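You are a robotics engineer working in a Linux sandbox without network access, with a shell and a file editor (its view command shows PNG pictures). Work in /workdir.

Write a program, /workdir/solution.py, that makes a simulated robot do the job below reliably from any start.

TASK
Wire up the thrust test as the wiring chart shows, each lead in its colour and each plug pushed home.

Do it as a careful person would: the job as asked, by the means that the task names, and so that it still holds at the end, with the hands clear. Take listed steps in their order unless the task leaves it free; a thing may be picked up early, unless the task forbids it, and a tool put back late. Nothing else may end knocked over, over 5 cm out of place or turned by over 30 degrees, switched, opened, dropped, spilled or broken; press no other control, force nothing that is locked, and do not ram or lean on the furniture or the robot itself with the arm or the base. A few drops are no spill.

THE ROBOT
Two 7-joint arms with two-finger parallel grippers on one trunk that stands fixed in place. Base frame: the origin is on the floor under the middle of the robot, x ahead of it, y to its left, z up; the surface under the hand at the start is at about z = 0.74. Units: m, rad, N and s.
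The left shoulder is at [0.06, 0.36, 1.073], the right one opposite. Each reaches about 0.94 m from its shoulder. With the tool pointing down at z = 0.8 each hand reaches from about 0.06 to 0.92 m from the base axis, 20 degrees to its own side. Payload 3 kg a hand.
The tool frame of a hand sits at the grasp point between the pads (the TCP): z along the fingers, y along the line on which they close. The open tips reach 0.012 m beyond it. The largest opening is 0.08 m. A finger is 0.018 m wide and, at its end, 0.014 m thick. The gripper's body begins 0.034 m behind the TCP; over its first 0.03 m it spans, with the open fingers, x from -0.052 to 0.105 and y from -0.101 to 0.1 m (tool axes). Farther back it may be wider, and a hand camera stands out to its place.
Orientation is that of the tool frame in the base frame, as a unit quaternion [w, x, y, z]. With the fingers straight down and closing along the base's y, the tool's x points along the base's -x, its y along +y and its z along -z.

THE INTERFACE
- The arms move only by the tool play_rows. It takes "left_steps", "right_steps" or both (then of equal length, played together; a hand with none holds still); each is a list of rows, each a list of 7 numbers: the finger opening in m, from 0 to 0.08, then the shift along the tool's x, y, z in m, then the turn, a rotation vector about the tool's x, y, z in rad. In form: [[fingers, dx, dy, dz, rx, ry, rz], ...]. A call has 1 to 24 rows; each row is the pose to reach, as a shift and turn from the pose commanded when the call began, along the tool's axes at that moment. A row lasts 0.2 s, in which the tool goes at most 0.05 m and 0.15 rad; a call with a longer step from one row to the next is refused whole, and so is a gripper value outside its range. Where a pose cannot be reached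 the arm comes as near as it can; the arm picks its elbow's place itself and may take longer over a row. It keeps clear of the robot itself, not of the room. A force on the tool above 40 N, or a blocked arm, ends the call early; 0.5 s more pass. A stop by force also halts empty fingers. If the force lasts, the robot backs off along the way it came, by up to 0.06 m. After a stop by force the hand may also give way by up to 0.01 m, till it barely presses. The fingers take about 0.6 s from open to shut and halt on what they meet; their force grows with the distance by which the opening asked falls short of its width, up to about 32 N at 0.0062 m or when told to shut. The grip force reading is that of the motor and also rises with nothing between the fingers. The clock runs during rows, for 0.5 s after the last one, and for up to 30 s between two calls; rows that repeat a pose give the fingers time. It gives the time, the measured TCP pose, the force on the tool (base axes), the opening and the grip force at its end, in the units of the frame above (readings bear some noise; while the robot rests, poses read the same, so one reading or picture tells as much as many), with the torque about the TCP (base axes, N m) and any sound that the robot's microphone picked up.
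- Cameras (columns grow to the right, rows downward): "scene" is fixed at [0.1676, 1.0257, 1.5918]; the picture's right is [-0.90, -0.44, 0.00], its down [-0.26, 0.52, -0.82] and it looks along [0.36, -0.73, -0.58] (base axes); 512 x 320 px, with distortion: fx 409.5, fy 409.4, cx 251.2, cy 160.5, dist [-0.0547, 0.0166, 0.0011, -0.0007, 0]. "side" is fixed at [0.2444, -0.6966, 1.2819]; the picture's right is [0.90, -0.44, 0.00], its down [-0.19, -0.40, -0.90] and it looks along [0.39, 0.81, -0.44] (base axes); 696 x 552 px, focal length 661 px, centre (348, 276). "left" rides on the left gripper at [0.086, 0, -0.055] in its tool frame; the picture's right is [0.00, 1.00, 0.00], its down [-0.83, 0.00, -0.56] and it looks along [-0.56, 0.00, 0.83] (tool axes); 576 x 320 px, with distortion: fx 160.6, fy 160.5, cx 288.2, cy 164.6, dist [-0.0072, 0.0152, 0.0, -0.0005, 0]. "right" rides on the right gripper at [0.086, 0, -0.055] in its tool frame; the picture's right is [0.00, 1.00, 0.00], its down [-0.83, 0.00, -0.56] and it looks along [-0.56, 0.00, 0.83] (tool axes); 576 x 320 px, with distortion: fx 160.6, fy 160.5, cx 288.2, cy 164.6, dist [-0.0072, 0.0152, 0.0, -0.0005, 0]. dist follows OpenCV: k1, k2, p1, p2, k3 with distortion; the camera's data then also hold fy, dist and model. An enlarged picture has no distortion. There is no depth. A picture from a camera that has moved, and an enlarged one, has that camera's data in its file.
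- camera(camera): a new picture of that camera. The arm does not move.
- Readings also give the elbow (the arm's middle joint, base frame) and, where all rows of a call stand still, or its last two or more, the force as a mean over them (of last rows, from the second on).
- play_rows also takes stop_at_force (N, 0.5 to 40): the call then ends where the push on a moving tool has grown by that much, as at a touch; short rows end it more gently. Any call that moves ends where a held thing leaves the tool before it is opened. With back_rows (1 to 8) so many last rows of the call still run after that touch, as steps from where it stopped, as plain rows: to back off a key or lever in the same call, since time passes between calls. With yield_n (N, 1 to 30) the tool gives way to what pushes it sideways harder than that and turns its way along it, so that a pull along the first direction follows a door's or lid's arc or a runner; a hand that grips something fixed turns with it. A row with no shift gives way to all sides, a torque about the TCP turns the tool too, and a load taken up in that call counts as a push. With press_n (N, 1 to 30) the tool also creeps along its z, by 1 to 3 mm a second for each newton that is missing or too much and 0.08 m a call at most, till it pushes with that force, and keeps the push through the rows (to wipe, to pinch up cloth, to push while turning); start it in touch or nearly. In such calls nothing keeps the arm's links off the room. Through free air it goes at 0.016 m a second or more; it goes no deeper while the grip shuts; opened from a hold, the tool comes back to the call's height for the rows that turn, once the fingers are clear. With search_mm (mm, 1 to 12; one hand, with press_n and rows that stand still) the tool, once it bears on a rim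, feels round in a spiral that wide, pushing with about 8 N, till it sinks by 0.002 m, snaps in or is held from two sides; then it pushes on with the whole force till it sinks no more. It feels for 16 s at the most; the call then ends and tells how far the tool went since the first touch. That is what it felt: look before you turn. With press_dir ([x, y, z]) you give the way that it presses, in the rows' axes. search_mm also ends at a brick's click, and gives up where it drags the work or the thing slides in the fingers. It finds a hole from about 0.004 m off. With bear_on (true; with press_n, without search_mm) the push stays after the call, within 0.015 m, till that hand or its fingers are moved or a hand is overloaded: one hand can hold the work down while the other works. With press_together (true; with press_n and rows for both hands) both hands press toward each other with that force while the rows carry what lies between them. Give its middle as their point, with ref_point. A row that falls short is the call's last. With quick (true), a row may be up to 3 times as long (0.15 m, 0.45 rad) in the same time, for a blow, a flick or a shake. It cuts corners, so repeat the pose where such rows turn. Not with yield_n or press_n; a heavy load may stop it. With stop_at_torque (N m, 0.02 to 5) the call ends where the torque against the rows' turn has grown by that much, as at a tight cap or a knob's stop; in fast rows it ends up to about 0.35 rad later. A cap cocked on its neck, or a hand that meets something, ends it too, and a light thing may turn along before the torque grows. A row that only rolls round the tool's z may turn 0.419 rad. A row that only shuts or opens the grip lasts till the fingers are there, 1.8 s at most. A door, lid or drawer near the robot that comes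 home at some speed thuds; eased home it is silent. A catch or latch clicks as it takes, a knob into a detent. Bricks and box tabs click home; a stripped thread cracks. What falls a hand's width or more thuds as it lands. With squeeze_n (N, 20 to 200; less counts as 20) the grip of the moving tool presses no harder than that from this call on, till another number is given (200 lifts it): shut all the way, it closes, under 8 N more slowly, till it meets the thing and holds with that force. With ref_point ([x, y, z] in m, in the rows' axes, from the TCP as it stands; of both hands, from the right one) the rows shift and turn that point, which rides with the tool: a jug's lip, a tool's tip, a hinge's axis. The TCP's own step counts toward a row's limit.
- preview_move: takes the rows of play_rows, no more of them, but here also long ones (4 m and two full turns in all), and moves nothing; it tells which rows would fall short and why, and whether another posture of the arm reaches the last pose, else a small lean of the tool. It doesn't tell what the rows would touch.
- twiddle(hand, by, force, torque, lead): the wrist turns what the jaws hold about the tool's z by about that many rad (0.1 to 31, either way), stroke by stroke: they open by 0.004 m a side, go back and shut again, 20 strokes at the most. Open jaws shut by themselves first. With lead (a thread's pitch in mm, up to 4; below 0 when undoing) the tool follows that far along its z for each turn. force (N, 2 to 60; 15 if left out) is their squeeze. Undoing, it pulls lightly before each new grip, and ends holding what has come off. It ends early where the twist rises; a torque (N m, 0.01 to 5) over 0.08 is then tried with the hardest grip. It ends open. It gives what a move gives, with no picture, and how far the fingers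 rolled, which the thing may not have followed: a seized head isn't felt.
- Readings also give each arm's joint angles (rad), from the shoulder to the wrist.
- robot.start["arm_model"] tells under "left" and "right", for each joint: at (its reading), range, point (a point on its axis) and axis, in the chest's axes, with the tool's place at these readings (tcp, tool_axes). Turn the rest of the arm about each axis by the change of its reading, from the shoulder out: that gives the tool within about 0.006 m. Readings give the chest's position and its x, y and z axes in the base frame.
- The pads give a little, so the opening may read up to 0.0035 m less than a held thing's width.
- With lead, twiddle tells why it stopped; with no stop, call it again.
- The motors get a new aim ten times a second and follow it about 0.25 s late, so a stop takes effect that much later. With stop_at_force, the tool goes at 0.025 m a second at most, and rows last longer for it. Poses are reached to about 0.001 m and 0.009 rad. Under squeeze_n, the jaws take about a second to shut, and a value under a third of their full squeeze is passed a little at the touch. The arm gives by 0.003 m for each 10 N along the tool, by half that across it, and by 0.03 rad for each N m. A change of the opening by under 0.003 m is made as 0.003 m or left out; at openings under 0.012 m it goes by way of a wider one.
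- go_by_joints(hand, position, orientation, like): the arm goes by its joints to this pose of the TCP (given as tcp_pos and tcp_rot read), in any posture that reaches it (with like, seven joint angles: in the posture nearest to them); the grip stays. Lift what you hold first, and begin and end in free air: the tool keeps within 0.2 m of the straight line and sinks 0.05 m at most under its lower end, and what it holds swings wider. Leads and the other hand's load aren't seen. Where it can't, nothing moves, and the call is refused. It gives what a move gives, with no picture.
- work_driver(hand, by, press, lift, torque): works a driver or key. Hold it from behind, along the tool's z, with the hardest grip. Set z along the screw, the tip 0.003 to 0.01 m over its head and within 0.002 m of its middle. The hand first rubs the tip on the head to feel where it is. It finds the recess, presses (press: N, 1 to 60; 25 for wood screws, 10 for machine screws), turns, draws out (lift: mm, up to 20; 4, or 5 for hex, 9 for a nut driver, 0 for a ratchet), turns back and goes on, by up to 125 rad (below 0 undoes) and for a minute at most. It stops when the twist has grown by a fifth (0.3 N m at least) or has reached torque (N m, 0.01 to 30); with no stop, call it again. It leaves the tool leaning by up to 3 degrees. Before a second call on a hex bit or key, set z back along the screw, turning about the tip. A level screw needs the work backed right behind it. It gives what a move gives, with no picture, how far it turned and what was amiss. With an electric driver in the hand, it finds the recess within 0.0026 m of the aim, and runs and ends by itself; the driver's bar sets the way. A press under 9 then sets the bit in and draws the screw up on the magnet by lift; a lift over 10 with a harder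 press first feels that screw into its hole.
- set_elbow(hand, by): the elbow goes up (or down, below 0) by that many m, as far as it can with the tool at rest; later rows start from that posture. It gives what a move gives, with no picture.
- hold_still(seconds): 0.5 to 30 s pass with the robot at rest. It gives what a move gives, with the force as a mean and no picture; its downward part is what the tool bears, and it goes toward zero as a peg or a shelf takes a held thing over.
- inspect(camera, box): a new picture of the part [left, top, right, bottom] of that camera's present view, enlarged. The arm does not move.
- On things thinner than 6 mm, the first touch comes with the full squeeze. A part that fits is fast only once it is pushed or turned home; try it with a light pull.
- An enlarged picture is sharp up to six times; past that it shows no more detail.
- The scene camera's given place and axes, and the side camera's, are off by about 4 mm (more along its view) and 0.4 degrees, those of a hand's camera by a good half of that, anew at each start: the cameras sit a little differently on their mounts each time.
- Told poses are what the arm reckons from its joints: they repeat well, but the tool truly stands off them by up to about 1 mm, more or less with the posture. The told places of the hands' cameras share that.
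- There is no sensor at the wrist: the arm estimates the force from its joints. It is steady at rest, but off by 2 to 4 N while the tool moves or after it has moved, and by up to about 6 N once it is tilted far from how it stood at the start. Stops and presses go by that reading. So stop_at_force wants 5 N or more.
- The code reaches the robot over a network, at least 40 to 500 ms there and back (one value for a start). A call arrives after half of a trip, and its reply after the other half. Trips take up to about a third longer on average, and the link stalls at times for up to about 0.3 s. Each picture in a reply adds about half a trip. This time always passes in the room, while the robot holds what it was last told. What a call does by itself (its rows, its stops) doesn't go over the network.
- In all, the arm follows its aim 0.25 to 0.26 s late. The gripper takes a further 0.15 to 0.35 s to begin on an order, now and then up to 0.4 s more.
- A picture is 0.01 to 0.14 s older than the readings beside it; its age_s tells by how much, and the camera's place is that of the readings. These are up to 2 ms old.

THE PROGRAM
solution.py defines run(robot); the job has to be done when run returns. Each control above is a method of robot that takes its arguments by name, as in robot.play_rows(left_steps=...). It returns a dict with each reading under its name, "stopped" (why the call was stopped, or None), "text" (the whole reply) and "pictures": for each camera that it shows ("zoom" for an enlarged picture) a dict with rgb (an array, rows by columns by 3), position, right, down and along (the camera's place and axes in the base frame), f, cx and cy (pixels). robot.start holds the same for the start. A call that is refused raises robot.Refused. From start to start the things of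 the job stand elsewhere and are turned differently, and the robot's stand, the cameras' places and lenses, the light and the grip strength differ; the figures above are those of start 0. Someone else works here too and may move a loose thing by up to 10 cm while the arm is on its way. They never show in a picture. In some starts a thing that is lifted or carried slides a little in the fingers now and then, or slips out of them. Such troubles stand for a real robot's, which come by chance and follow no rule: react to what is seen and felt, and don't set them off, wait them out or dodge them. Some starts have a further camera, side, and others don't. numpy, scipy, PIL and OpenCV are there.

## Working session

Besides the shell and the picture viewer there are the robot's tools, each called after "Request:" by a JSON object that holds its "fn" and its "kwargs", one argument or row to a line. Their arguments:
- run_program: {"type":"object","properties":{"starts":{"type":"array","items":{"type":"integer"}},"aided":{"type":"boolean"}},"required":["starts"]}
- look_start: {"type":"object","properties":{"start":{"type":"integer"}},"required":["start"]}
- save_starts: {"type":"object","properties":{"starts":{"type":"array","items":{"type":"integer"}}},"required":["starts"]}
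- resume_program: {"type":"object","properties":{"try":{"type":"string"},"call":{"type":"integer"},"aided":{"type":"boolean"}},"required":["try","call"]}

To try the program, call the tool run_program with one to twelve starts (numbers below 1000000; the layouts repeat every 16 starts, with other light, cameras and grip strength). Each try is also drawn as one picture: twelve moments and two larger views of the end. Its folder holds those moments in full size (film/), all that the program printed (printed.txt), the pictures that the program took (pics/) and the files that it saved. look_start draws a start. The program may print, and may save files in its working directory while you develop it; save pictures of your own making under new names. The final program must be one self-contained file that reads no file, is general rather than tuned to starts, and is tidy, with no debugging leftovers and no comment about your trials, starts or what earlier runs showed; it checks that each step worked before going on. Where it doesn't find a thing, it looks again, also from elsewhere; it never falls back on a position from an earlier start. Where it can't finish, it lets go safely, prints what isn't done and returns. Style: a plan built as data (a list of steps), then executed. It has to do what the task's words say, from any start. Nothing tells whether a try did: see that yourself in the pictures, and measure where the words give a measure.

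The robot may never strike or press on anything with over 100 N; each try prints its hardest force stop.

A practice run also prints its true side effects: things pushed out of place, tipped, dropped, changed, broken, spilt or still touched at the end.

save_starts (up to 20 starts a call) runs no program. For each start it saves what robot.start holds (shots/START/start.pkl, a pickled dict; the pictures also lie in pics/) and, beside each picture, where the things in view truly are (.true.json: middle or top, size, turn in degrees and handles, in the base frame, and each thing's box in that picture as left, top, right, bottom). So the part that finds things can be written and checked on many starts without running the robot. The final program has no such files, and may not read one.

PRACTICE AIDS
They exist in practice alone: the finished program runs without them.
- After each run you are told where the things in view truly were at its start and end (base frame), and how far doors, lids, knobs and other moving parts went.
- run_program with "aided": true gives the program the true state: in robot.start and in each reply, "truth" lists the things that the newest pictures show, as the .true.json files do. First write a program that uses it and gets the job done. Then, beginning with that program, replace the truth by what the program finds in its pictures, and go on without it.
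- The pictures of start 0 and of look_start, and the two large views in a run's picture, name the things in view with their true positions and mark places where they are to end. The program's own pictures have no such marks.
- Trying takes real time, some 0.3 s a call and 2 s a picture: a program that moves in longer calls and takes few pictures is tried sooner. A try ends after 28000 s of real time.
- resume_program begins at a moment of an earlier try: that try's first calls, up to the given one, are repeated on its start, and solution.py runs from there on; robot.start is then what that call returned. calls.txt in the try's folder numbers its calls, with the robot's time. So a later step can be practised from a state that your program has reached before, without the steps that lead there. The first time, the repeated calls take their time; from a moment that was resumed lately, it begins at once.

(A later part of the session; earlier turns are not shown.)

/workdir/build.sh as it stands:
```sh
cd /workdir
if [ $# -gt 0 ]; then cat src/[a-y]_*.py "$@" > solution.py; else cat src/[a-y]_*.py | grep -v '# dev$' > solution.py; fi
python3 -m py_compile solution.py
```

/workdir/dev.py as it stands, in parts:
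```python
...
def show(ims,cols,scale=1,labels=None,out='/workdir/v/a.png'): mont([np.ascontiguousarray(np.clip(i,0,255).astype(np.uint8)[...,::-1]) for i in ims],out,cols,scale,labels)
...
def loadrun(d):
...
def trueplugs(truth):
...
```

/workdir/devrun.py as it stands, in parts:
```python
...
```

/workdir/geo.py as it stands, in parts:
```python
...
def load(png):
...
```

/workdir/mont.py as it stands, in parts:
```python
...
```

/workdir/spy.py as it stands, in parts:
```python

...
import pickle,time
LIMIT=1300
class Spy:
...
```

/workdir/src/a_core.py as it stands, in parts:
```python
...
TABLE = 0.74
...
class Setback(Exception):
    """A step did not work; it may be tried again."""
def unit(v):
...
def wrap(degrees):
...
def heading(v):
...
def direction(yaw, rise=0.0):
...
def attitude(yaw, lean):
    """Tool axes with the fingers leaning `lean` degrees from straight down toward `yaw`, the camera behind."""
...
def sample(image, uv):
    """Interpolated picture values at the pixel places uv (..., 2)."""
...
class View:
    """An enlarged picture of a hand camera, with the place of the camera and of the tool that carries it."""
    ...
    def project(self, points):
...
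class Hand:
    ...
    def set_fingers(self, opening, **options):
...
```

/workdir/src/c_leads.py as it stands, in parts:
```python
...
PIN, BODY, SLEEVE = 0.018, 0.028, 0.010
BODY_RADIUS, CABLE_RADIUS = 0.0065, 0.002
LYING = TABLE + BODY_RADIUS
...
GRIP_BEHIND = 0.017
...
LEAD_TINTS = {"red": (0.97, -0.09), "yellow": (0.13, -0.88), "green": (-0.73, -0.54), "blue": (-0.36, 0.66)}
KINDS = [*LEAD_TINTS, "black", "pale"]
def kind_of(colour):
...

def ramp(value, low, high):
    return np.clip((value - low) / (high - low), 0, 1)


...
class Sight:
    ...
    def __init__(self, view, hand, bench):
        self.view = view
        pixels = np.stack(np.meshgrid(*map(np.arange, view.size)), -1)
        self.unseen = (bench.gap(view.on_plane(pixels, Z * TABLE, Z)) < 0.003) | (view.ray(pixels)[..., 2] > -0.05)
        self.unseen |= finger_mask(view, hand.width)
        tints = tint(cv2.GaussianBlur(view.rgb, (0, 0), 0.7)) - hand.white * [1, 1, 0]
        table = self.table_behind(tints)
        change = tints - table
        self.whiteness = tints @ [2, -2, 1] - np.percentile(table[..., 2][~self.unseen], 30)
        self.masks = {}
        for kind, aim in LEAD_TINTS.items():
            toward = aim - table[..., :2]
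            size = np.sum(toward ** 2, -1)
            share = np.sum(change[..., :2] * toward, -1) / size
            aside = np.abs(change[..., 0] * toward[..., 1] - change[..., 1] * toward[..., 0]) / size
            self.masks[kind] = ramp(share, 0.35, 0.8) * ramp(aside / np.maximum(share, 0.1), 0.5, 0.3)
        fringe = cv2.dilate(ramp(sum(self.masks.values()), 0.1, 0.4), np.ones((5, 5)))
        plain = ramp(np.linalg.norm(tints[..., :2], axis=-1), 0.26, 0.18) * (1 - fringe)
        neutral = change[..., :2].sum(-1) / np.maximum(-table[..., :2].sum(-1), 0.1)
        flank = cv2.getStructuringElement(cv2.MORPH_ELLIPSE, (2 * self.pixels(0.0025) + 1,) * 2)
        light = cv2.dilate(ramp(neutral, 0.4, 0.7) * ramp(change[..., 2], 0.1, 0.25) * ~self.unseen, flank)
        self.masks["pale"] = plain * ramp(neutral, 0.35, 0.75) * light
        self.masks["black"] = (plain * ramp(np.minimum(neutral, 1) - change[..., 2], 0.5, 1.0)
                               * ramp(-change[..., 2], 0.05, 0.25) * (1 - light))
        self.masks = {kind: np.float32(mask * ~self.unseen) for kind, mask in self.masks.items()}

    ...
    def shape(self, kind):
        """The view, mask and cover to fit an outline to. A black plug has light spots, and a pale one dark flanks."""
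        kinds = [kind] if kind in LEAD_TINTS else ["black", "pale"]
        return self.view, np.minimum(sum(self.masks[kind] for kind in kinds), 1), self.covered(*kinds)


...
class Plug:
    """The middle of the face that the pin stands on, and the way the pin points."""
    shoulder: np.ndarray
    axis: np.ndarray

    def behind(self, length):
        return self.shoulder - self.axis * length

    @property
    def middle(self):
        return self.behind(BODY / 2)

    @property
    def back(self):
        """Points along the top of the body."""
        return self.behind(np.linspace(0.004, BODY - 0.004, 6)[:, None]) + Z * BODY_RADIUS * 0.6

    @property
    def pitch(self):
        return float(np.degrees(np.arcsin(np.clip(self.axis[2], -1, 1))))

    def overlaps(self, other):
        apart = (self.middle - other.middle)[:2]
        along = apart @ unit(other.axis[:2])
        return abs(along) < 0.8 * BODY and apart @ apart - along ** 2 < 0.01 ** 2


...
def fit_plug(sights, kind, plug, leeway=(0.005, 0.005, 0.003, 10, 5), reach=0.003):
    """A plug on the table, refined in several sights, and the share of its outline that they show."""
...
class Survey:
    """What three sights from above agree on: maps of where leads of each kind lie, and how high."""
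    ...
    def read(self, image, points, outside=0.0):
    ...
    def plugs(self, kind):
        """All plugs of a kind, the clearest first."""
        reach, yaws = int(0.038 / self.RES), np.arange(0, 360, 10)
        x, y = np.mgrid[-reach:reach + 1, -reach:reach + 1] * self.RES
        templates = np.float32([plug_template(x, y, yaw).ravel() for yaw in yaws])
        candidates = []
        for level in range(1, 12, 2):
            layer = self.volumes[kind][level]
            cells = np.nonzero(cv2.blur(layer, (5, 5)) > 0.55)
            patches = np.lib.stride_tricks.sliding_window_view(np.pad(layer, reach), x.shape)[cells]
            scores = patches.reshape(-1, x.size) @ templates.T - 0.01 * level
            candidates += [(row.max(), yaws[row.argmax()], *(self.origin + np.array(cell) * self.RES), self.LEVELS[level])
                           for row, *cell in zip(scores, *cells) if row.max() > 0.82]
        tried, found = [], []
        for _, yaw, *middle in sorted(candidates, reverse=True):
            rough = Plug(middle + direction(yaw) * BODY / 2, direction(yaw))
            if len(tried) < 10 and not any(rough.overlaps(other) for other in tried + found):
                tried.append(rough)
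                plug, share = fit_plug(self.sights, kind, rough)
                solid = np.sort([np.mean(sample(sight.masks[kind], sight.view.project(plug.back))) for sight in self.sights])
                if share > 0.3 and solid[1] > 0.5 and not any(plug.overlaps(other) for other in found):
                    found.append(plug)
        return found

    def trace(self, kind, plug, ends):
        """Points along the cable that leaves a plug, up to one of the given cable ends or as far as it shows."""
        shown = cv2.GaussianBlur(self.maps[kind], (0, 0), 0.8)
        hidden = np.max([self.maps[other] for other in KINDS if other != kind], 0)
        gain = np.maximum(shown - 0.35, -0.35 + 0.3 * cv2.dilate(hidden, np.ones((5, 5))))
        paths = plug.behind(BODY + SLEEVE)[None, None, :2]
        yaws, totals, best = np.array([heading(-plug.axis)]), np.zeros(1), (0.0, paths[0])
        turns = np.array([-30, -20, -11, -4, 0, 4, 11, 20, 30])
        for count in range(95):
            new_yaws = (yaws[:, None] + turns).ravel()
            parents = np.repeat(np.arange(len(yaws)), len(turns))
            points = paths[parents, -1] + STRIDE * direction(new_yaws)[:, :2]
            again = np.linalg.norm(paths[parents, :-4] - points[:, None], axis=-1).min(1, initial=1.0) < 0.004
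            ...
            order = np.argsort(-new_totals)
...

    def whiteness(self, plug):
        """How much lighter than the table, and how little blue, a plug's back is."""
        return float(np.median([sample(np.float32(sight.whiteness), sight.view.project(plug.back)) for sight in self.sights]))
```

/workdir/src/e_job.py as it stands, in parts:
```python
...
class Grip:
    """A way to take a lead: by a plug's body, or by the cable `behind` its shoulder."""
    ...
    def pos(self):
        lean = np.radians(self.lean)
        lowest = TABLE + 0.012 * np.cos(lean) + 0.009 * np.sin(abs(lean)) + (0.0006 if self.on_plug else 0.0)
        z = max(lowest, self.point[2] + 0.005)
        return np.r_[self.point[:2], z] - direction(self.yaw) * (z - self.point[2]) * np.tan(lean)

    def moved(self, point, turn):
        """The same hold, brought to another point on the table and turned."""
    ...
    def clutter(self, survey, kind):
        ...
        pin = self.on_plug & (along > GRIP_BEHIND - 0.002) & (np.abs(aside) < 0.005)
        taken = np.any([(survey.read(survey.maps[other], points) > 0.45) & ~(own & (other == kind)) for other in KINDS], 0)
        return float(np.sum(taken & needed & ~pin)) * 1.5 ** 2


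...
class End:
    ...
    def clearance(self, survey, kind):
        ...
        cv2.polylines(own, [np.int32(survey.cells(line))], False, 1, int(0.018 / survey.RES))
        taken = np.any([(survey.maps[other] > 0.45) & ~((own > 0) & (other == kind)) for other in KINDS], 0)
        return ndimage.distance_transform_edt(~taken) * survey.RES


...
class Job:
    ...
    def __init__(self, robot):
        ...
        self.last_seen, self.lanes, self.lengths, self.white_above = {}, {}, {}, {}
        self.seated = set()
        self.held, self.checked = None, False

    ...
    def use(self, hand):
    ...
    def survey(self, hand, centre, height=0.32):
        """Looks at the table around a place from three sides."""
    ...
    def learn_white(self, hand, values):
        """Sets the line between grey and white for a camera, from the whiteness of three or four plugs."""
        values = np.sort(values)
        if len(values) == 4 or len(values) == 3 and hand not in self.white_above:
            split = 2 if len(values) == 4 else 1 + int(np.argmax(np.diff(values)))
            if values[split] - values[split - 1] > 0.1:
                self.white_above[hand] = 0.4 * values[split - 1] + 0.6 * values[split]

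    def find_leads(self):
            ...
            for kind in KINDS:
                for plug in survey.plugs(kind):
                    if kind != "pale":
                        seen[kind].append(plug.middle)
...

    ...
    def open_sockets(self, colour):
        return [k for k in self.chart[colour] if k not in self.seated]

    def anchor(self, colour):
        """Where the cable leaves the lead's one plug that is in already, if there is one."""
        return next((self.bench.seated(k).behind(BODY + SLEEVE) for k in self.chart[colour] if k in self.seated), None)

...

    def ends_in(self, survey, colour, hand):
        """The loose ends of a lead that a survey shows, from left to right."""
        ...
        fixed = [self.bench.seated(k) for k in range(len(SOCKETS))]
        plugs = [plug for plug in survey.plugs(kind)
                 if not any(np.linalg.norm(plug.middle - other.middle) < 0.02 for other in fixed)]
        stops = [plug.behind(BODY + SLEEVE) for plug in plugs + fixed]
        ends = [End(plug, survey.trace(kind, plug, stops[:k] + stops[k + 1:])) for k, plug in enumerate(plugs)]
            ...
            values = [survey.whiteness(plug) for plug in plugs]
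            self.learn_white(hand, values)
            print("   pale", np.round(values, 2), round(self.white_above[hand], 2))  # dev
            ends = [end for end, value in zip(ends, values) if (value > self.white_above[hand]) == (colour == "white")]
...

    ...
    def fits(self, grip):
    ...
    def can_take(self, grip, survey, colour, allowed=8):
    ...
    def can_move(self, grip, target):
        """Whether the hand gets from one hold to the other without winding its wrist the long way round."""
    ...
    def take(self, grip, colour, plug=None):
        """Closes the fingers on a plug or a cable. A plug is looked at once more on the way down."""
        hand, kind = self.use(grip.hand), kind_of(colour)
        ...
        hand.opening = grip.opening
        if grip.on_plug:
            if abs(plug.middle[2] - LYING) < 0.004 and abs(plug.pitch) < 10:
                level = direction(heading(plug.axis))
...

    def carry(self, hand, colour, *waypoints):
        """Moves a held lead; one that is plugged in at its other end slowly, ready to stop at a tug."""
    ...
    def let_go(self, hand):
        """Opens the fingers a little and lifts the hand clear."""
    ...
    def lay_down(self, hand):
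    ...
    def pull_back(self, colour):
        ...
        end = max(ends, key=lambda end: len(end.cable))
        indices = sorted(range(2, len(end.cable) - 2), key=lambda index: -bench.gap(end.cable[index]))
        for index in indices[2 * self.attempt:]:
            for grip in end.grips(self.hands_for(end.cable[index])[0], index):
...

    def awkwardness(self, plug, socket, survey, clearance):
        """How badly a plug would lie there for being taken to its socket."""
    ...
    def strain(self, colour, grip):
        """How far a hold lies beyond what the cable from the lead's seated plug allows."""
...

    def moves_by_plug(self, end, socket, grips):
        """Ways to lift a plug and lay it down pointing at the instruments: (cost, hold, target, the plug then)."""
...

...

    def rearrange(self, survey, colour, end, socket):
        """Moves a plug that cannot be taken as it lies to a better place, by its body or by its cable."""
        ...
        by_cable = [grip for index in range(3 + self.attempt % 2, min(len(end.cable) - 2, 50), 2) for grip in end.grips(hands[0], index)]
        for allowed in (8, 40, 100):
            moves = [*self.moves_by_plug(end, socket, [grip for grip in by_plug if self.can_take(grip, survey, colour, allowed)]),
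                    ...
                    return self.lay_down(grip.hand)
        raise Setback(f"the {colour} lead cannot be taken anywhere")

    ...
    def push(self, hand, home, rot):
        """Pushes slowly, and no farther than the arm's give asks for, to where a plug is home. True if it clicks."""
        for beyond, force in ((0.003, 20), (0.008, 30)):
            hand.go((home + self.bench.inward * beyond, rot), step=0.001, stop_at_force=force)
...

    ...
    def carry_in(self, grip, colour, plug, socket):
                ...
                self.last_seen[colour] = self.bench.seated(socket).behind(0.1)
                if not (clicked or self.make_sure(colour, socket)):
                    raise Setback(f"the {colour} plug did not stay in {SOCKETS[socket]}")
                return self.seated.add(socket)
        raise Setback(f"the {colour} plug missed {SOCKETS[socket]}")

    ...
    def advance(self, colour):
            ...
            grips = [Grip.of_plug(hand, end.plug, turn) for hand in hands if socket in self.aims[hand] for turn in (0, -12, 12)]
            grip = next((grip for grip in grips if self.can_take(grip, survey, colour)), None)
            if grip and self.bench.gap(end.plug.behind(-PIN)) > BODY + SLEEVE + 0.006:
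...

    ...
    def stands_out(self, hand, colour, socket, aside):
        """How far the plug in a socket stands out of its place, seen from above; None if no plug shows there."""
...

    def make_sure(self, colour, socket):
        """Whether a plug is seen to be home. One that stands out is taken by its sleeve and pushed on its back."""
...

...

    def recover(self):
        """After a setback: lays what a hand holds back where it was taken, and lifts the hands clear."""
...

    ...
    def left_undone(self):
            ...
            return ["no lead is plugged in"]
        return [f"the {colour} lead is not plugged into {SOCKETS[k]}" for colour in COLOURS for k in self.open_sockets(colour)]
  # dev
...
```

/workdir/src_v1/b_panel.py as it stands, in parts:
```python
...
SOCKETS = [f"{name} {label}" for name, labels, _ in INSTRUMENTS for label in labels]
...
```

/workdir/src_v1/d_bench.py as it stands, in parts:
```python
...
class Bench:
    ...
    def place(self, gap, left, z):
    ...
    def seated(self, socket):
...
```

View /workdir/v/a.png

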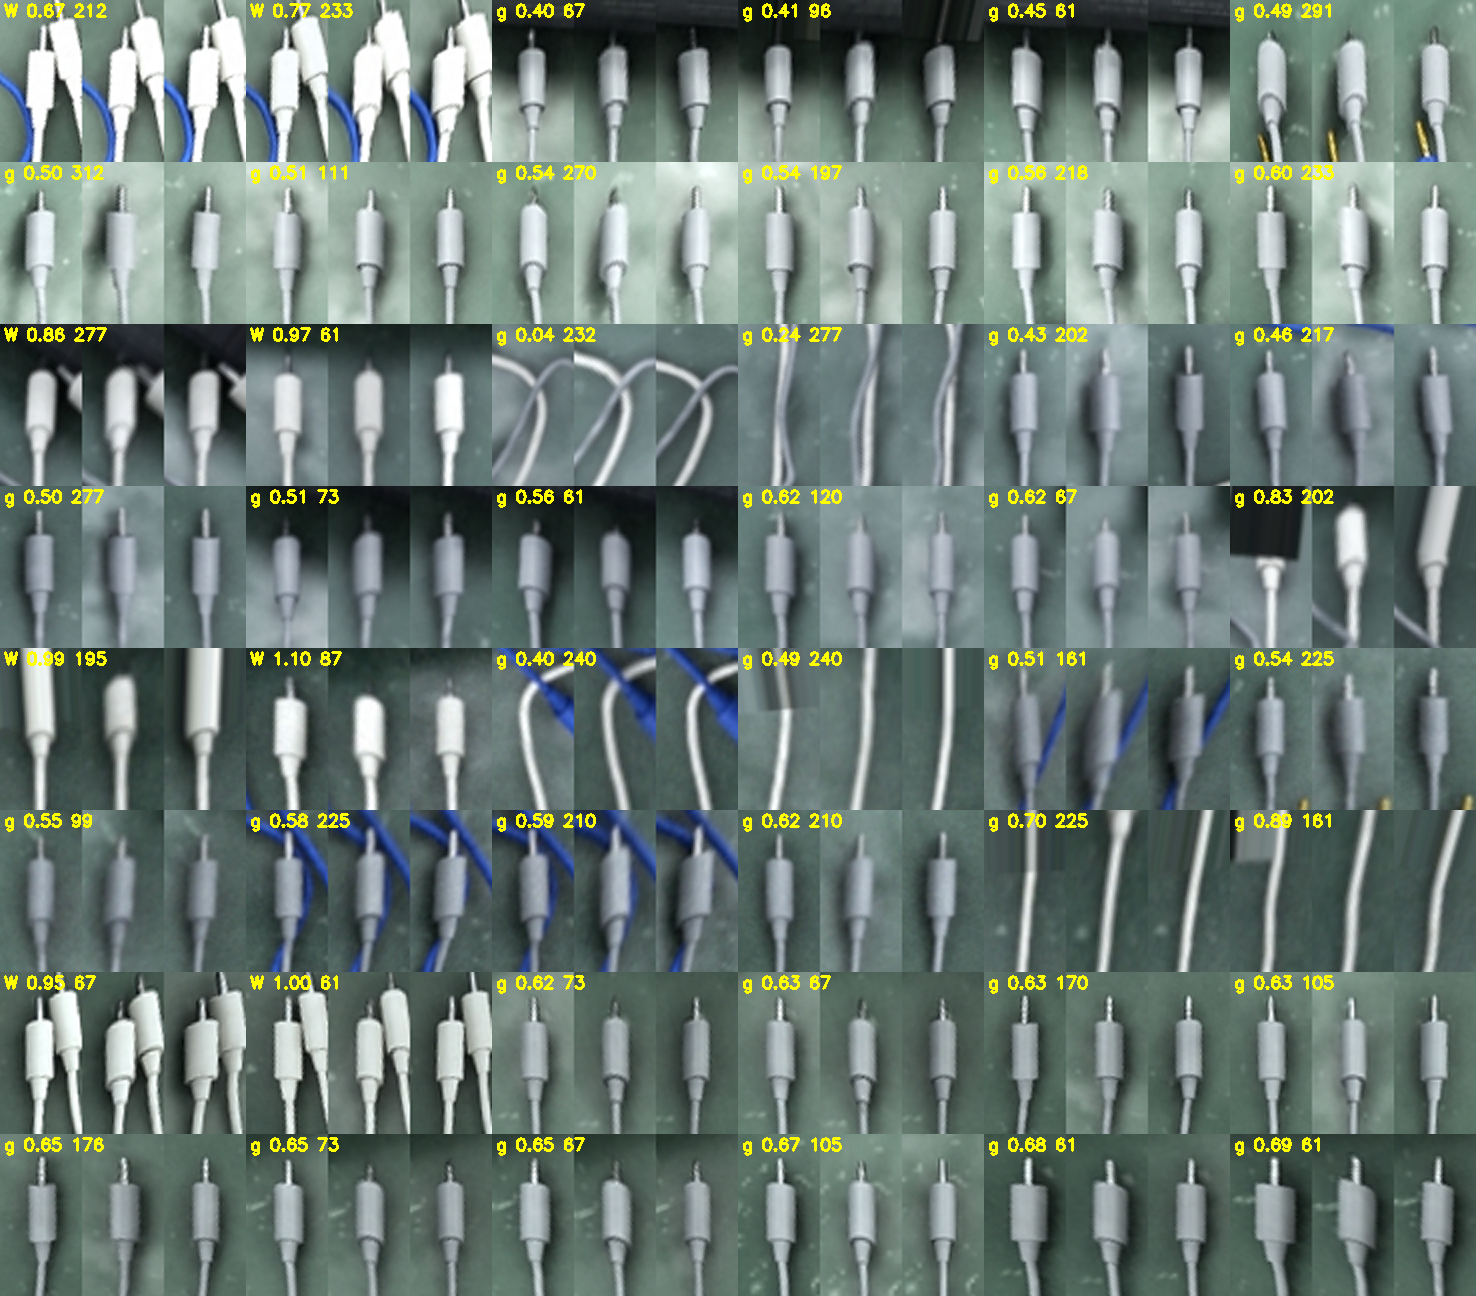

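```bash
cd /workdir; cat > t19.py <<'E'
from dev import *
R=sum([pickle.load(open(f,'rb')) for f in ('/tmp/p1.pkl','/tmp/p2.pkl')],[])
for key in sorted({r['run'] for r in R}):
    rs=[r for r in R if r['run']==key and r['side']=='right']
    print(key)
    for r in rs:
        fl=[min(v['mask'][30:49,15:18].mean(),v['mask'][30:49,23:26].mean()) for v in r['views']]
        r['fl']=np.sort(fl)[1]
        pa=np.array([v['patch'][30:49,17:24] for v in r['views']])
        r['sat']=np.median((pa.min(-1)>246).mean((1,2)))
    for w in (True,False):
        print('  ',w,' '.join('%.2f/%d/%d'%(r['w'],r['fl']*9.99,r['sat']*9.99) for r in sorted(rs,key=lambda r:r['w']) if r['white']==w))
E
python3 t19.py
```

```text
runs/011_start21
   True 0.70/9/9 0.71/9/9 0.72/9/9 0.72/9/9 0.72/9/9 0.72/9/9 0.72/9/9 0.72/9/9 0.72/9/9 0.73/9/9 0.73/9/8 0.73/9/9 0.74/9/9 0.74/9/9 0.75/9/9 0.75/9/9 0.75/9/9 0.75/9/9 0.78/9/9 0.78/9/9
   False 0.41/9/0 0.42/9/0 0.44/9/0 0.47/9/0 0.47/9/0 0.49/9/0 0.53/9/0 0.55/9/0 0.55/9/0 0.55/9/0 0.55/9/0 0.55/9/0 0.55/9/0 0.56/9/0 0.56/9/0 0.56/9/0 0.56/9/0 0.56/9/0 0.56/9/0 0.57/9/0 0.57/9/0 0.57/9/0 0.58/9/0 0.58/9/0 0.58/9/0 0.59/9/0 0.59/9/0 0.60/9/0
runs/011_start3
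   True 0.91/9/0 0.92/9/0 0.92/9/0 0.92/9/0 0.93/9/0 0.93/9/0 0.93/9/0 0.94/9/0 0.94/9/0 0.94/9/0 0.94/9/0 0.95/9/0 0.96/9/0 0.96/9/0 0.96/9/0 0.96/9/0 0.97/9/0 0.99/9/0 1.01/9/0
   False 0.51/9/0 0.52/9/0 0.55/9/0 0.59/9/0 0.60/9/0 0.61/9/0 0.61/9/0 0.61/9/0 0.61/9/0 0.61/9/0 0.61/9/0 0.61/9/0 0.62/9/0 0.62/9/0 0.64/9/0 0.64/9/0 0.64/9/0 0.65/9/0 0.65/9/0 0.65/9/0 0.66/9/0 0.67/9/0 0.67/9/0 0.67/9/0
runs/012_start21
   True 0.67/7/9 0.67/9/9 0.69/8/9 0.69/3/9 0.70/9/9 0.70/7/9 0.70/9/9 0.70/9/9 0.70/9/9 0.71/3/9 0.71/9/6 0.71/6/9 0.71/9/9 0.71/9/9 0.71/9/9 0.73/6/9 0.73/5/9 0.74/8/9 0.74/9/9 0.75/9/9 0.75/9/9 0.76/6/9 0.76/6/9 0.76/9/9 0.76/3/9 0.76/6/9 0.77/9/9
   False 0.40/9/0 0.40/9/0 0.41/9/0 0.42/9/0 0.45/9/0 0.45/9/0 0.47/9/0 0.49/9/0 0.50/9/0 0.50/8/0 0.50/9/0 0.51/7/0 0.51/8/0 0.51/9/0 0.54/3/0 0.54/9/0 0.54/8/0 0.55/9/0 0.56/9/0 0.57/9/0 0.58/9/3 0.60/9/0
runs/012_start3
   True 0.86/9/0 0.86/9/0 0.88/9/0 0.88/9/0 0.90/9/0 0.91/9/0 0.92/9/0 0.92/9/0 0.92/9/0 0.92/9/0 0.92/9/0 0.93/9/0 0.93/9/0 0.96/9/0 0.97/9/0
   False 0.04/3/0 0.21/0/0 0.24/3/0 0.41/6/0 0.41/7/0 0.43/8/0 0.43/9/0 0.46/5/0 0.46/6/0 0.46/9/0 0.48/9/0 0.50/9/0 0.51/9/0 0.51/9/0 0.51/9/0 0.55/9/0 0.56/9/0 0.57/9/0 0.60/9/0 0.62/7/0 0.62/9/0 0.62/9/0 0.62/9/0 0.62/9/0 0.75/2/0 0.83/8/0
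runs/012_start42
   True 0.95/9/0 0.95/9/0 0.95/9/0 0.95/9/0 0.95/9/0 0.95/9/0 0.96/9/0 0.96/9/0 0.96/9/0 0.96/9/0 1.00/9/0 1.00/9/0
   False 0.62/9/0 0.63/9/0 0.63/9/0 0.63/9/0 0.65/9/0 0.65/9/0 0.65/9/0 0.67/9/0 0.68/9/0 0.69/9/0
runs/012_start63
   True 0.99/9/0 1.02/9/0 1.02/9/0 1.04/9/0 1.04/9/0 1.05/9/0 1.05/9/0 1.06/9/1 1.06/9/0 1.09/9/0 1.09/9/0 1.09/9/0 1.10/9/2
   False 0.40/0/0 0.42/0/0 0.46/8/0 0.47/7/0 0.49/0/0 0.49/9/0 0.50/9/0 0.51/8/0 0.51/4/0 0.51/9/0 0.52/9/0 0.54/9/0 0.54/9/0 0.54/9/0 0.54/8/0 0.55/9/0 0.55/9/0 0.55/0/0 0.56/9/0 0.56/9/0 0.58/9/0 0.58/9/0 0.59/9/0 0.59/9/0 0.59/9/0 0.60/9/0 0.60/9/0 0.61/9/0 0.62/9/0 0.64/9/0 0.65/9/0 0.69/0/0 0.70/0/0 0.75/0/0 0.77/2/0 0.83/0/0 0.86/1/0 0.89/1/0
```

```bash
cd /workdir; cat > t19.py <<'E'
from dev import *
R=sum([pickle.load(open(f,'rb')) for f in ('/tmp/p1.pkl','/tmp/p2.pkl')],[])
for r in R: r['fl']=np.sort([v['mask'][30:49,14:27].mean() for v in r['views']])[1]
R.sort(key=lambda r:r['fl'])
show([np.hstack([v['patch'] for v in r['views']]) for r in R[:36]],9,1.4,['%.2f %.1f'%(r['fl'],r['share']) for r in R[:36]])
E
python3 t19.py
```

```text
(no output)
```

View /workdir/v/a.png

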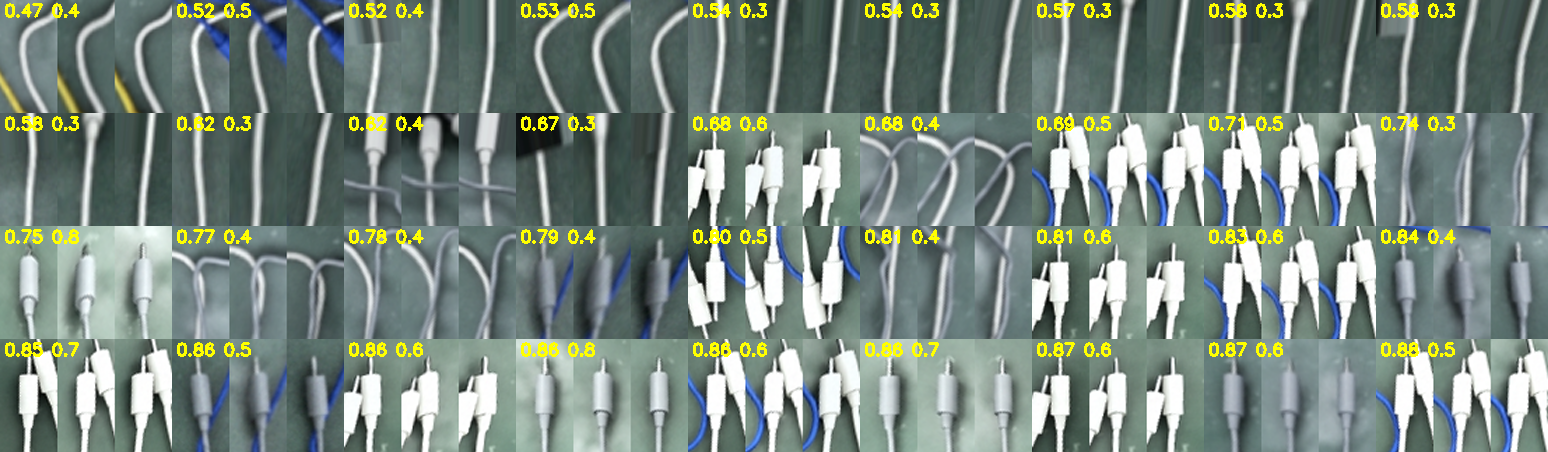

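```bash
cd /workdir; cat > t20.py <<'E'
from dev import *
ims=[];lab=[]
for d in sys.argv[2:]:
    log,calls,B,sight=loadrun(d)
    L=[l for l in log if 'survey' in l['stack'] and 'advance' in l['stack'] or 'survey' in l['stack'] and 'plug_in' in l['stack']][1::3]
    L=L[::max(1,len(L)//int(sys.argv[1]))][:int(sys.argv[1])]
    ims+=[l['pic']['rgb'][::-1,::-1] for l in L];lab+=['%s %d'%(d[5:],l['n']) for l in L]
show(ims,4,0.75,lab)
E
python3 t20.py 12 runs/011_start21 runs/011_start3; grep -h "pull back" runs/011_*/notes.txt
```

```text
[75 83s] grey pull back 0.141 aside -0.070 at 34 of 61, best 34
[90 108s] blue pull back 0.064 aside -0.024 at 39 of 70, best 39
[105 134s] white pull back 0.097 aside 0.020 at 45 of 90, best 45
[120 160s] yellow pull back 0.074 aside 0.061 at 36 of 75, best 36
[136 188s] red pull back 0.114 aside -0.002 at 32 of 70, best 32
[151 213s] green pull back 0.040 aside 0.070 at 38 of 80, best 39
[75 81s] grey pull back 0.115 aside -0.044 at 33 of 82, best 33
[90 108s] blue pull back 0.096 aside 0.022 at 34 of 70, best 34
[105 133s] white pull back 0.115 aside -0.010 at 47 of 90, best 47
[120 160s] yellow pull back 0.115 aside -0.059 at 40 of 75, best 40
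[136 189s] red pull back 0.126 aside -0.002 at 35 of 70, best 35
[151 215s] green pull back 0.079 aside 0.026 at 37 of 80, best 37
[166 242s] black pull back 0.105 aside 0.070 at 33 of 69, best 33
```

View /workdir/v/a.png

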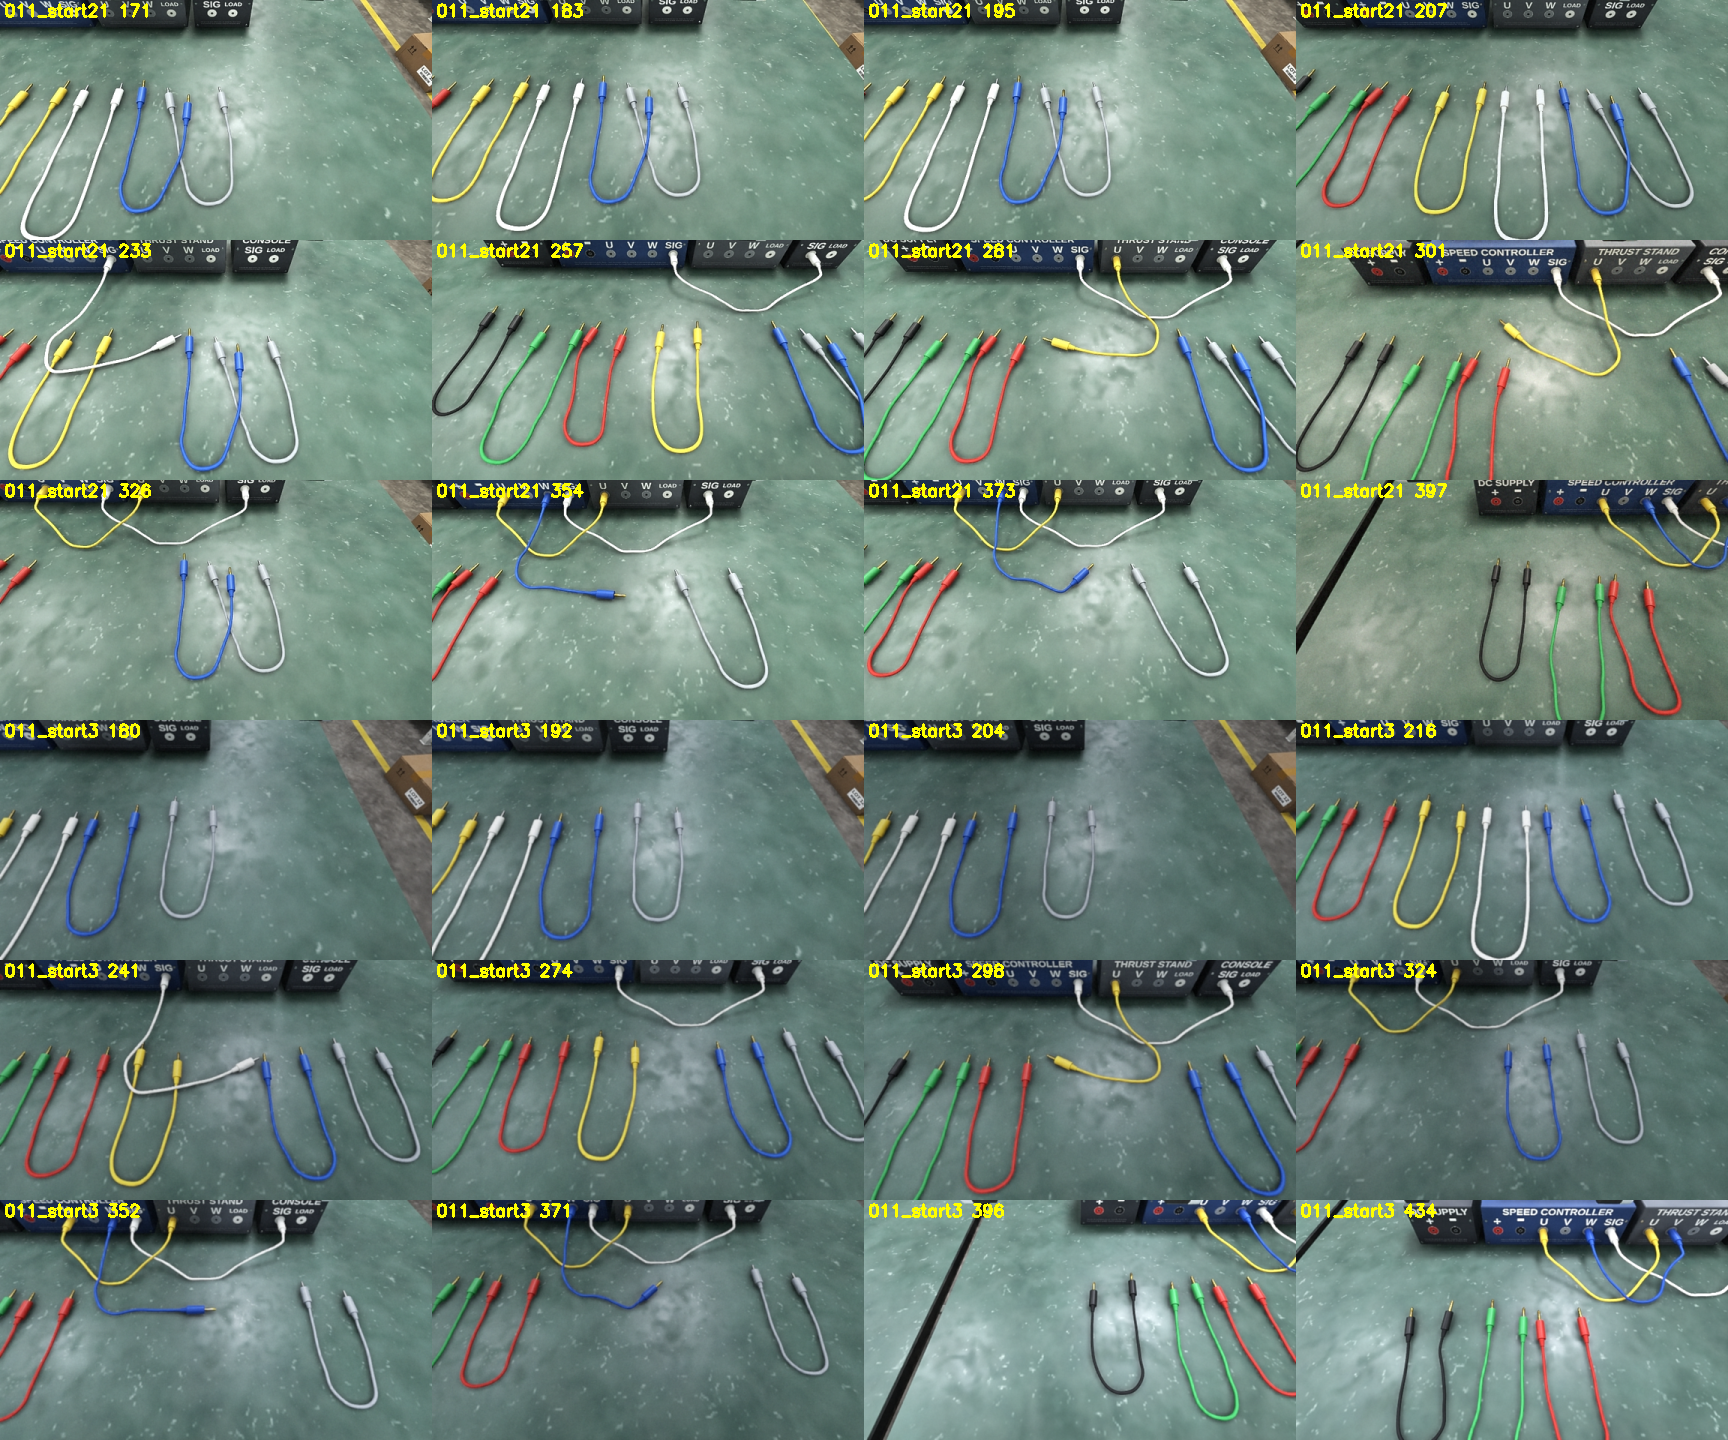

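```bash
cd /workdir; rm -rf src_v2; cp -r src src_v2; python3 - <<'E'
import re
def sub(f,a,b):
    s=open(f).read();assert s.count(a)==1,(f,a,s.count(a));open(f,'w').write(s.replace(a,b))
c='src/c_leads.py';e='src/e_job.py'
sub(c,'''def ramp(''','''def shades_of(kind):
    """The kinds that a plug's pixels may be sorted into: a black one has light spots, and a pale one dark flanks."""
    return [kind] if kind in LEAD_TINTS else ["black", "pale"]


def ramp(''')
sub(c,'''        """The view, mask and cover to fit an outline to. A black plug has light spots, and a pale one dark flanks."""
        kinds = [kind] if kind in LEAD_TINTS else ["black", "pale"]
''','''        """The view, mask and cover to fit an outline to."""
        kinds = shades_of(kind)
''')
sub(c,'''[~self.unseen], 30)
''','''[~self.unseen], 30)
        self.whiteness = np.float32(self.whiteness + 0.25 * ramp(view.rgb.min(2), 244, 253))
''')
sub(c,'sample(np.float32(sight.whiteness), ','sample(sight.whiteness, ')
sub(c,'''    @property
    def pitch(self):''','''    @property
    def section(self):
        """Points all over the body's level section."""
        return self.back[:, None] + unit(np.cross(Z, self.axis)) * np.linspace(-0.006, 0.006, 13)[:, None] - Z * 0.002

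    @property
    def pitch(self):''')
sub(c,'''        tried, found = [], []
        for _, yaw, *middle in sorted(candidates, reverse=True):
            rough = Plug(middle + direction(yaw) * BODY / 2, direction(yaw))
            if len(tried) < 10 and not any(rough.overlaps(other) for other in tried + found):
                tried.append(rough)
                plug, share = fit_plug(self.sights, kind, rough)
                solid = np.sort([np.mean(sample(sight.masks[kind], sight.view.project(plug.back))) for sight in self.sights])
                if share > 0.3 and solid[1] > 0.5 and not any(plug.overlaps(other) for other in found):
                    found.append(plug)
        return found
''','''        tried, found, clearness = [], [], []
        for _, yaw, *middle in sorted(candidates, reverse=True):
            rough = Plug(middle + direction(yaw) * BODY / 2, direction(yaw))
            if len(tried) < 10 and not any(rough.overlaps(other) for other in tried + found):
                tried.append(rough)
                plug, share = fit_plug(self.sights, kind, rough)
                fill = np.median([np.mean(sample(sight.masks[kind], sight.view.project(plug.section)))
                                  for sight in self.sights])
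                if share > 0.3 and fill > 0.6 and share + fill > 1.1 and not any(plug.overlaps(other) for other in found):
                    found.append(plug)
                    clearness.append(share + fill)
        return [found[k] for k in np.argsort(clearness)[::-1]]
''')
sub(c,'''        gain = np.maximum(shown - 0.35, -0.35 + 0.3 * cv2.dilate(hidden, np.ones((5, 5))))
''','''        beside = cv2.dilate(shown, cv2.getStructuringElement(cv2.MORPH_ELLIPSE, (15, 15)))
        gain = np.maximum(shown, 0.3 * np.minimum(cv2.dilate(hidden, np.ones((5, 5))), 2 * beside)) - 0.35
''')
sub(e,'''        lowest = TABLE + 0.012 * np.cos(lean) + 0.009 * np.sin(abs(lean)) + (0.0006 if self.on_plug else 0.0)
''','''        lowest = TABLE + 0.012 * np.cos(lean) + 0.009 * np.sin(abs(lean)) + self.tip_height
''')
sub(e,'''    @property
    def rot(self):
        return attitude(self.yaw, self.lean)
''','''    @property
    def tip_height(self):
        """Upright fingers still hold a plug when they stay above the cables that lie flat beside it."""
        if not self.on_plug:
            return 0.0
        return 0.0006 if self.lean else 2 * CABLE_RADIUS

    @property
    def rot(self):
        return attitude(self.yaw, self.lean)
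''')
sub(e,'''        taken = np.any([(survey.read(survey.maps[other], points) > 0.45) & ~(own & (other == kind)) for other in KINDS], 0)
        return float(np.sum(taken & needed & ~pin)) * 1.5 ** 2
''','''        taken = np.max([(survey.read(survey.maps[other], points) > 0.45) * ~(own & (other in shades_of(kind)))
                        * np.where(survey.read(survey.heights[other], points) < TABLE + self.tip_height, 0.1, 1.0)
                        for other in KINDS], 0)
        return float(np.sum(taken[needed & ~pin])) * 1.5 ** 2
''')
sub(e,'''        taken = np.any([(survey.maps[other] > 0.45) & ~((own > 0) & (other == kind)) for other in KINDS], 0)''',
'''        taken = np.any([(survey.maps[other] > 0.45) & ~((own > 0) & (other in shades_of(kind))) for other in KINDS], 0)''')
sub(e,'''        self.seated = set()
''','''        self.entered, self.home = set(), set()
''')
sub(e,'''        if len(values) == 4 or len(values) == 3 and hand not in self.white_above:
            split = 2 if len(values) == 4 else 1 + int(np.argmax(np.diff(values)))
            if values[split] - values[split - 1] > 0.1:
''','''        if len(values) in (3, 4) and hand not in self.white_above:
            split = 2 if len(values) == 4 else 1 + int(np.argmax(np.diff(values)))
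            if values[split] - values[split - 1] > 0.15:
''')
sub(e,'''                for plug in survey.plugs(kind):
                    if kind != "pale":''','''                for plug in self.loose_plugs(survey, kind):
                    if kind != "pale":''')
sub(e,'if k not in self.seated]','if k not in self.entered]')
sub(e,'if k in self.seated), None)','if k in self.entered), None)')
sub(e,'''    def ends_in(self, survey, colour, hand):''','''    def loose_plugs(self, survey, kind):
        """The plugs that a survey shows on the table before the instruments, but not in a socket."""
        return [plug for plug in survey.plugs(kind) if abs(self.bench.left(plug.middle)) < 0.54
                and np.linalg.norm(self.bench.sockets - plug.shoulder, axis=1).min() > PIN]

    def ends_in(self, survey, colour, hand):''')
sub(e,'''        plugs = [plug for plug in survey.plugs(kind)
                 if not any(np.linalg.norm(plug.middle - other.middle) < 0.02 for other in fixed)]
''','''        plugs = self.loose_plugs(survey, kind)
''')
sub(e,'''            self.learn_white(hand, values)
''','')
sub(e,'''        """Closes the fingers on a plug or a cable. A plug is looked at once more on the way down."""''','''        """Closes the fingers on a plug or a cable. A loose plug is looked at once more on the way down."""''')
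sub(e,'''        if grip.on_plug:
            if abs(''','''        if plug and grip.on_plug:
            if abs(''')
sub(e,'''        indices = sorted(range(2, len(end.cable) - 2), key=lambda index: -bench.gap(end.cable[index]))
''','''        indices = sorted(range(2, min(len(end.cable) - 2, 55)), key=lambda index: -bench.gap(end.cable[index]))
''')
s=open(e).read()
a=s.index('        for allowed in (8, 40, 100):');b=s.index('        raise Setback(f"the {colour} lead cannot be taken anywhere")')
s=s[:a]+'''        moves = []
        for grip in by_plug + by_cable:
            clutter = grip.clutter(survey, kind_of(colour))
            if clutter < 120 and self.fits(grip):
                risk = 0.012 * (1 + self.attempt) * clutter + 0.05 * hands.index(grip.hand)
                for cost, target, plug in self.moves_by_plug(grip, socket) if grip.on_plug else self.moves_by_cable(grip, end):
                    moves.append((risk + cost + 30 * self.strain(colour, target), grip, target, plug))
        costs = [cost + self.awkwardness(plug, socket, survey, clearance) for cost, _, _, plug in moves]
        for index in np.argsort(costs)[:600]:
            _, grip, target, plug = moves[index]
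            if self.can_move(grip, target):
                print(f"   rearrange behind {grip.behind:.3f} clutter {grip.clutter(survey, kind_of(colour)):.0f} cost {costs[index]:.2f} by {(target.point - grip.point).round(3)} turn {target.yaw - grip.yaw:.0f} -> gap {self.bench.gap(plug.shoulder):.3f} left {self.bench.left(plug.shoulder):.3f} yaw {heading(plug.axis):.0f}")  # dev
                grip, _ = self.take(grip, colour, end.plug)
                lift = Z * (0.05 if grip.on_plug else 0.016)
                self.last_seen[colour] = plug.middle
                self.carry(grip.hand, colour, (grip.pos + lift, None), (target.pos + lift, target.rot))
                return self.lay_down(grip.hand)
'''+s[b:]
a=s.index('    def moves_by_plug');b=s.index('    def rearrange')
s=s[:a]+'''    def moves_by_plug(self, grip, socket):
        """Ways to lift a plug and lay it down pointing at the instruments: (cost, the hold then, the plug then)."""
        bench = self.bench
        for gap in np.arange(0.1, 0.25, 0.015):
            for left in bench.left(bench.sockets[socket]) + np.arange(-0.21, 0.211, 0.015):
                plug = Plug(bench.place(gap, left, LYING), bench.inward)
                yield 0.0, grip.moved(plug.behind(GRIP_BEHIND), wrap(bench.yaw - grip.forward)), plug

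    @staticmethod
    def moves_by_cable(grip, end):
        """The same for towing it by its cable, so that it trails behind the hand."""
        tail = (end.plug.middle - grip.point) * [1, 1, 0]
        length = np.linalg.norm(tail)
        for angle in range(-100, 101, 25):
            for way in (0.04, 0.065, 0.095, 0.13):
                turn = angle - 2 * np.degrees(np.arctan(np.tan(np.radians(angle) / 2) * np.exp(-way / length)))
                target = grip.moved(grip.point + direction(heading(-tail) + angle) * way, turn)
                axis = direction(heading(end.plug.axis) + turn)
                middle = target.point + direction(heading(tail) + turn) * length + Z * BODY_RADIUS
                yield 0.2 + way + 3 * grip.behind + 0.002 * abs(angle), target, Plug(middle + axis * BODY / 2, axis)

'''+s[b:]
a=s.index('    def make_sure');b=s.index('    def recover')
s=s[:a]+'''    def push_again(self, hand, colour, socket, out, behind):
        """Takes a plug that stands out by its body, or by its sleeve to push on its back. True if it clicks."""
        bench = self.bench
        grip = Grip(hand, self.aims[hand][socket] - bench.inward * (out + behind), bench.yaw, bench.yaw, 18, behind)
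        self.take(grip, colour)
        self.held = None
        hand.set_fingers(0.0, squeeze_n=200)
        clicked = self.push(hand, grip.pos + bench.inward * (out + 0.002), grip.rot)
        self.let_go(hand)
        return clicked

    def make_sure(self, colour, socket):
        """Sees whether the plug in a socket is home, and pushes it again if it stands out."""
        hand = self.use(max((hand for hand in self.hands if socket in self.aims[hand]),
                            key=lambda hand: hand.arm.sign * self.bench.sockets[socket, 1]))
        self.home.discard(socket)
        shown = False
        for aside, behind in ((0.035, GRIP_BEHIND + 0.003), (0.015, BODY + 0.014), (0.055, GRIP_BEHIND + 0.003)):
            out = self.stands_out(hand, colour, socket, aside)
            shown |= out is not None
            if out is not None and (out < 0.0028 or self.push_again(hand, colour, socket, out, behind)):
                return self.home.add(socket)
        if not shown:
            self.entered.remove(socket)

    def check(self):
        """Looks at every plug that went in, unless all were home at the last look and nothing was touched since."""
        colours = {socket: colour for colour in COLOURS for socket in self.chart[colour]}
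        for socket in [] if self.checked else sorted(self.entered):
            self.make_sure(colours[socket], socket)
        self.checked = self.home == self.entered

'''+s[b:]
open(e,'w').write(s)
sub(e,'''                if not (clicked or self.make_sure(colour, socket)):
                    raise Setback(f"the {colour} plug did not stay in {SOCKETS[socket]}")
                return self.seated.add(socket)
''','''                self.entered.add(socket)
                return self.home.add(socket) if clicked else self.make_sure(colour, socket)
''')
sub(e,'''        return [f"the {colour} lead is not plugged into {SOCKETS[k]}" for colour in COLOURS for k in self.open_sockets(colour)]''',
'''        return [f"the {colour} plug is not home in {SOCKETS[k]}"
                for colour in COLOURS for k in self.chart[colour] if k not in self.home]''')
sub(e,'(0.008, 30))','(0.008, 37))')
sub(e,'if self.can_take(grip, survey, colour)), None)','if self.can_take(grip, survey, colour, 8 if self.attempt else 25)), None)')
E
sed -i 's/LIMIT=1300/LIMIT=2400/' spy.py; grep -n "self.seated" src/*.py; bash build.sh spy.py devrun.py; python3 t11.py runs/012_start21 pale 74 112 ; python3 t11.py runs/012_start63 pale 161 225 240
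```

```text
73 1.1s [(0.066, -0.083, 6, 1.0), (0.062, -0.134, 4, 1.0), (0.021, -0.258, -4, 0.47), (0.017, -0.206, -3, 0.42)]
111 1.2s [(0.105, -0.239, 47, 0.51), (0.226, -0.135, 28, 0.98), (0.08, -0.297, 49, 0.51)]
161 1.2s [(0.344, -0.313, -51, 0.6), (0.255, -0.241, -33, 0.51)]
225 1.1s [(0.291, -0.134, 10, 0.58), (0.245, -0.263, -75, 0.54)]
240 1.2s [(0.283, -0.188, -24, 0.55), (0.295, -0.138, -1, 0.53)]
```

```bash
cd /workdir; cat > t21.py <<'E'
# replays surveys of a run: how many true plugs are found, false ones, trace lengths
from dev import *
for d in sys.argv[1:]:
    log,calls,B,sight=loadrun(d)
    L=[l for l in log if 'survey' in l['stack']]
    T=[L[i:i+3] for i in range(0,len(L)-2,3)][:14]
    miss=[];false=[];n=0;lens={}
    for t in T:
        v=View(t[1]['pic'],np.zeros(3));c=v.pos-0.32*(Z-0.45*B.inward)
        S=Survey([sight(l) for l in t],c,(0.4,0.48))
        TP=trueplugs(t[1]['truth'])
        for kind in KINDS:
            P=S.plugs(kind)
            for p in P:
                if B.gap(p.shoulder)>0.008: lens.setdefault(kind,[]).append(len(S.trace(kind,p,[q.behind(BODY+SLEEVE) for q in P if q is not p])))
            tp=[p for p in TP if kind_of(p[0])==kind]
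            for p in tp:
                if abs(B.left(p[1])-B.left(c))<0.17 and abs(B.gap(p[1])-B.gap(c))<0.15 and p[1][2]<0.77:
                    n+=1
                    if not any(np.linalg.norm(q.middle-p[1])<0.006 for q in P): miss.append((t[1]['n'],p[0]))
            if kind not in('blue','pale'): false+=[(t[1]['n'],kind) for q in P if not any(np.linalg.norm(q.middle-p[1])<0.006 for p in tp)]
    print(d,n,'miss',miss,'false',false);print('  ',{k:sorted(v) for k,v in lens.items() if k in('pale','black')})
E
python3 t21.py runs/011_start21 runs/012_start63 > /tmp/o1 & python3 t21.py runs/011_start3 runs/012_start42 > /tmp/o2; wait; cat /tmp/o1 /tmp/o2
```

```text
runs/011_start21 52 miss [] false []
   {'black': [69, 69, 69, 69, 69, 69, 69, 69, 91], 'pale': [24, 24, 24, 24, 25, 25, 25, 25, 39, 39, 44, 60, 60, 61, 61, 61, 69, 70, 70, 70, 70, 70, 89, 89, 89, 89, 89, 89, 89, 89, 89, 89, 89, 89, 89, 90, 96]}
runs/012_start63 39 miss [] false []
   {'black': [69, 69, 69, 69, 69, 69, 69, 69, 70, 70], 'pale': [31, 41, 46, 70, 70, 71, 71, 71, 71, 71, 71, 71, 71, 71, 71, 71, 83, 83, 83, 89, 89, 89, 89, 89, 89, 89, 89, 89, 89, 89]}
runs/011_start3 45 miss [] false []
   {'black': [1, 69, 69, 69, 69, 69, 69, 69, 69, 78], 'pale': [1, 1, 16, 20, 24, 24, 26, 33, 34, 34, 35, 47, 58, 62, 62, 65, 69, 69, 70, 70, 70, 70, 70, 70, 82, 89, 89, 89, 89, 89, 89, 89, 90, 96]}
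runs/012_start42 30 miss [] false [(242, 'black')]
   {'black': [47, 65, 66, 66, 69, 69, 69, 69, 69, 69, 70, 70], 'pale': [1, 29, 37, 38, 39, 40, 70, 70, 70, 70, 70, 70, 76, 78, 88, 89, 89, 89, 89, 89, 89, 89, 89, 89]}
```

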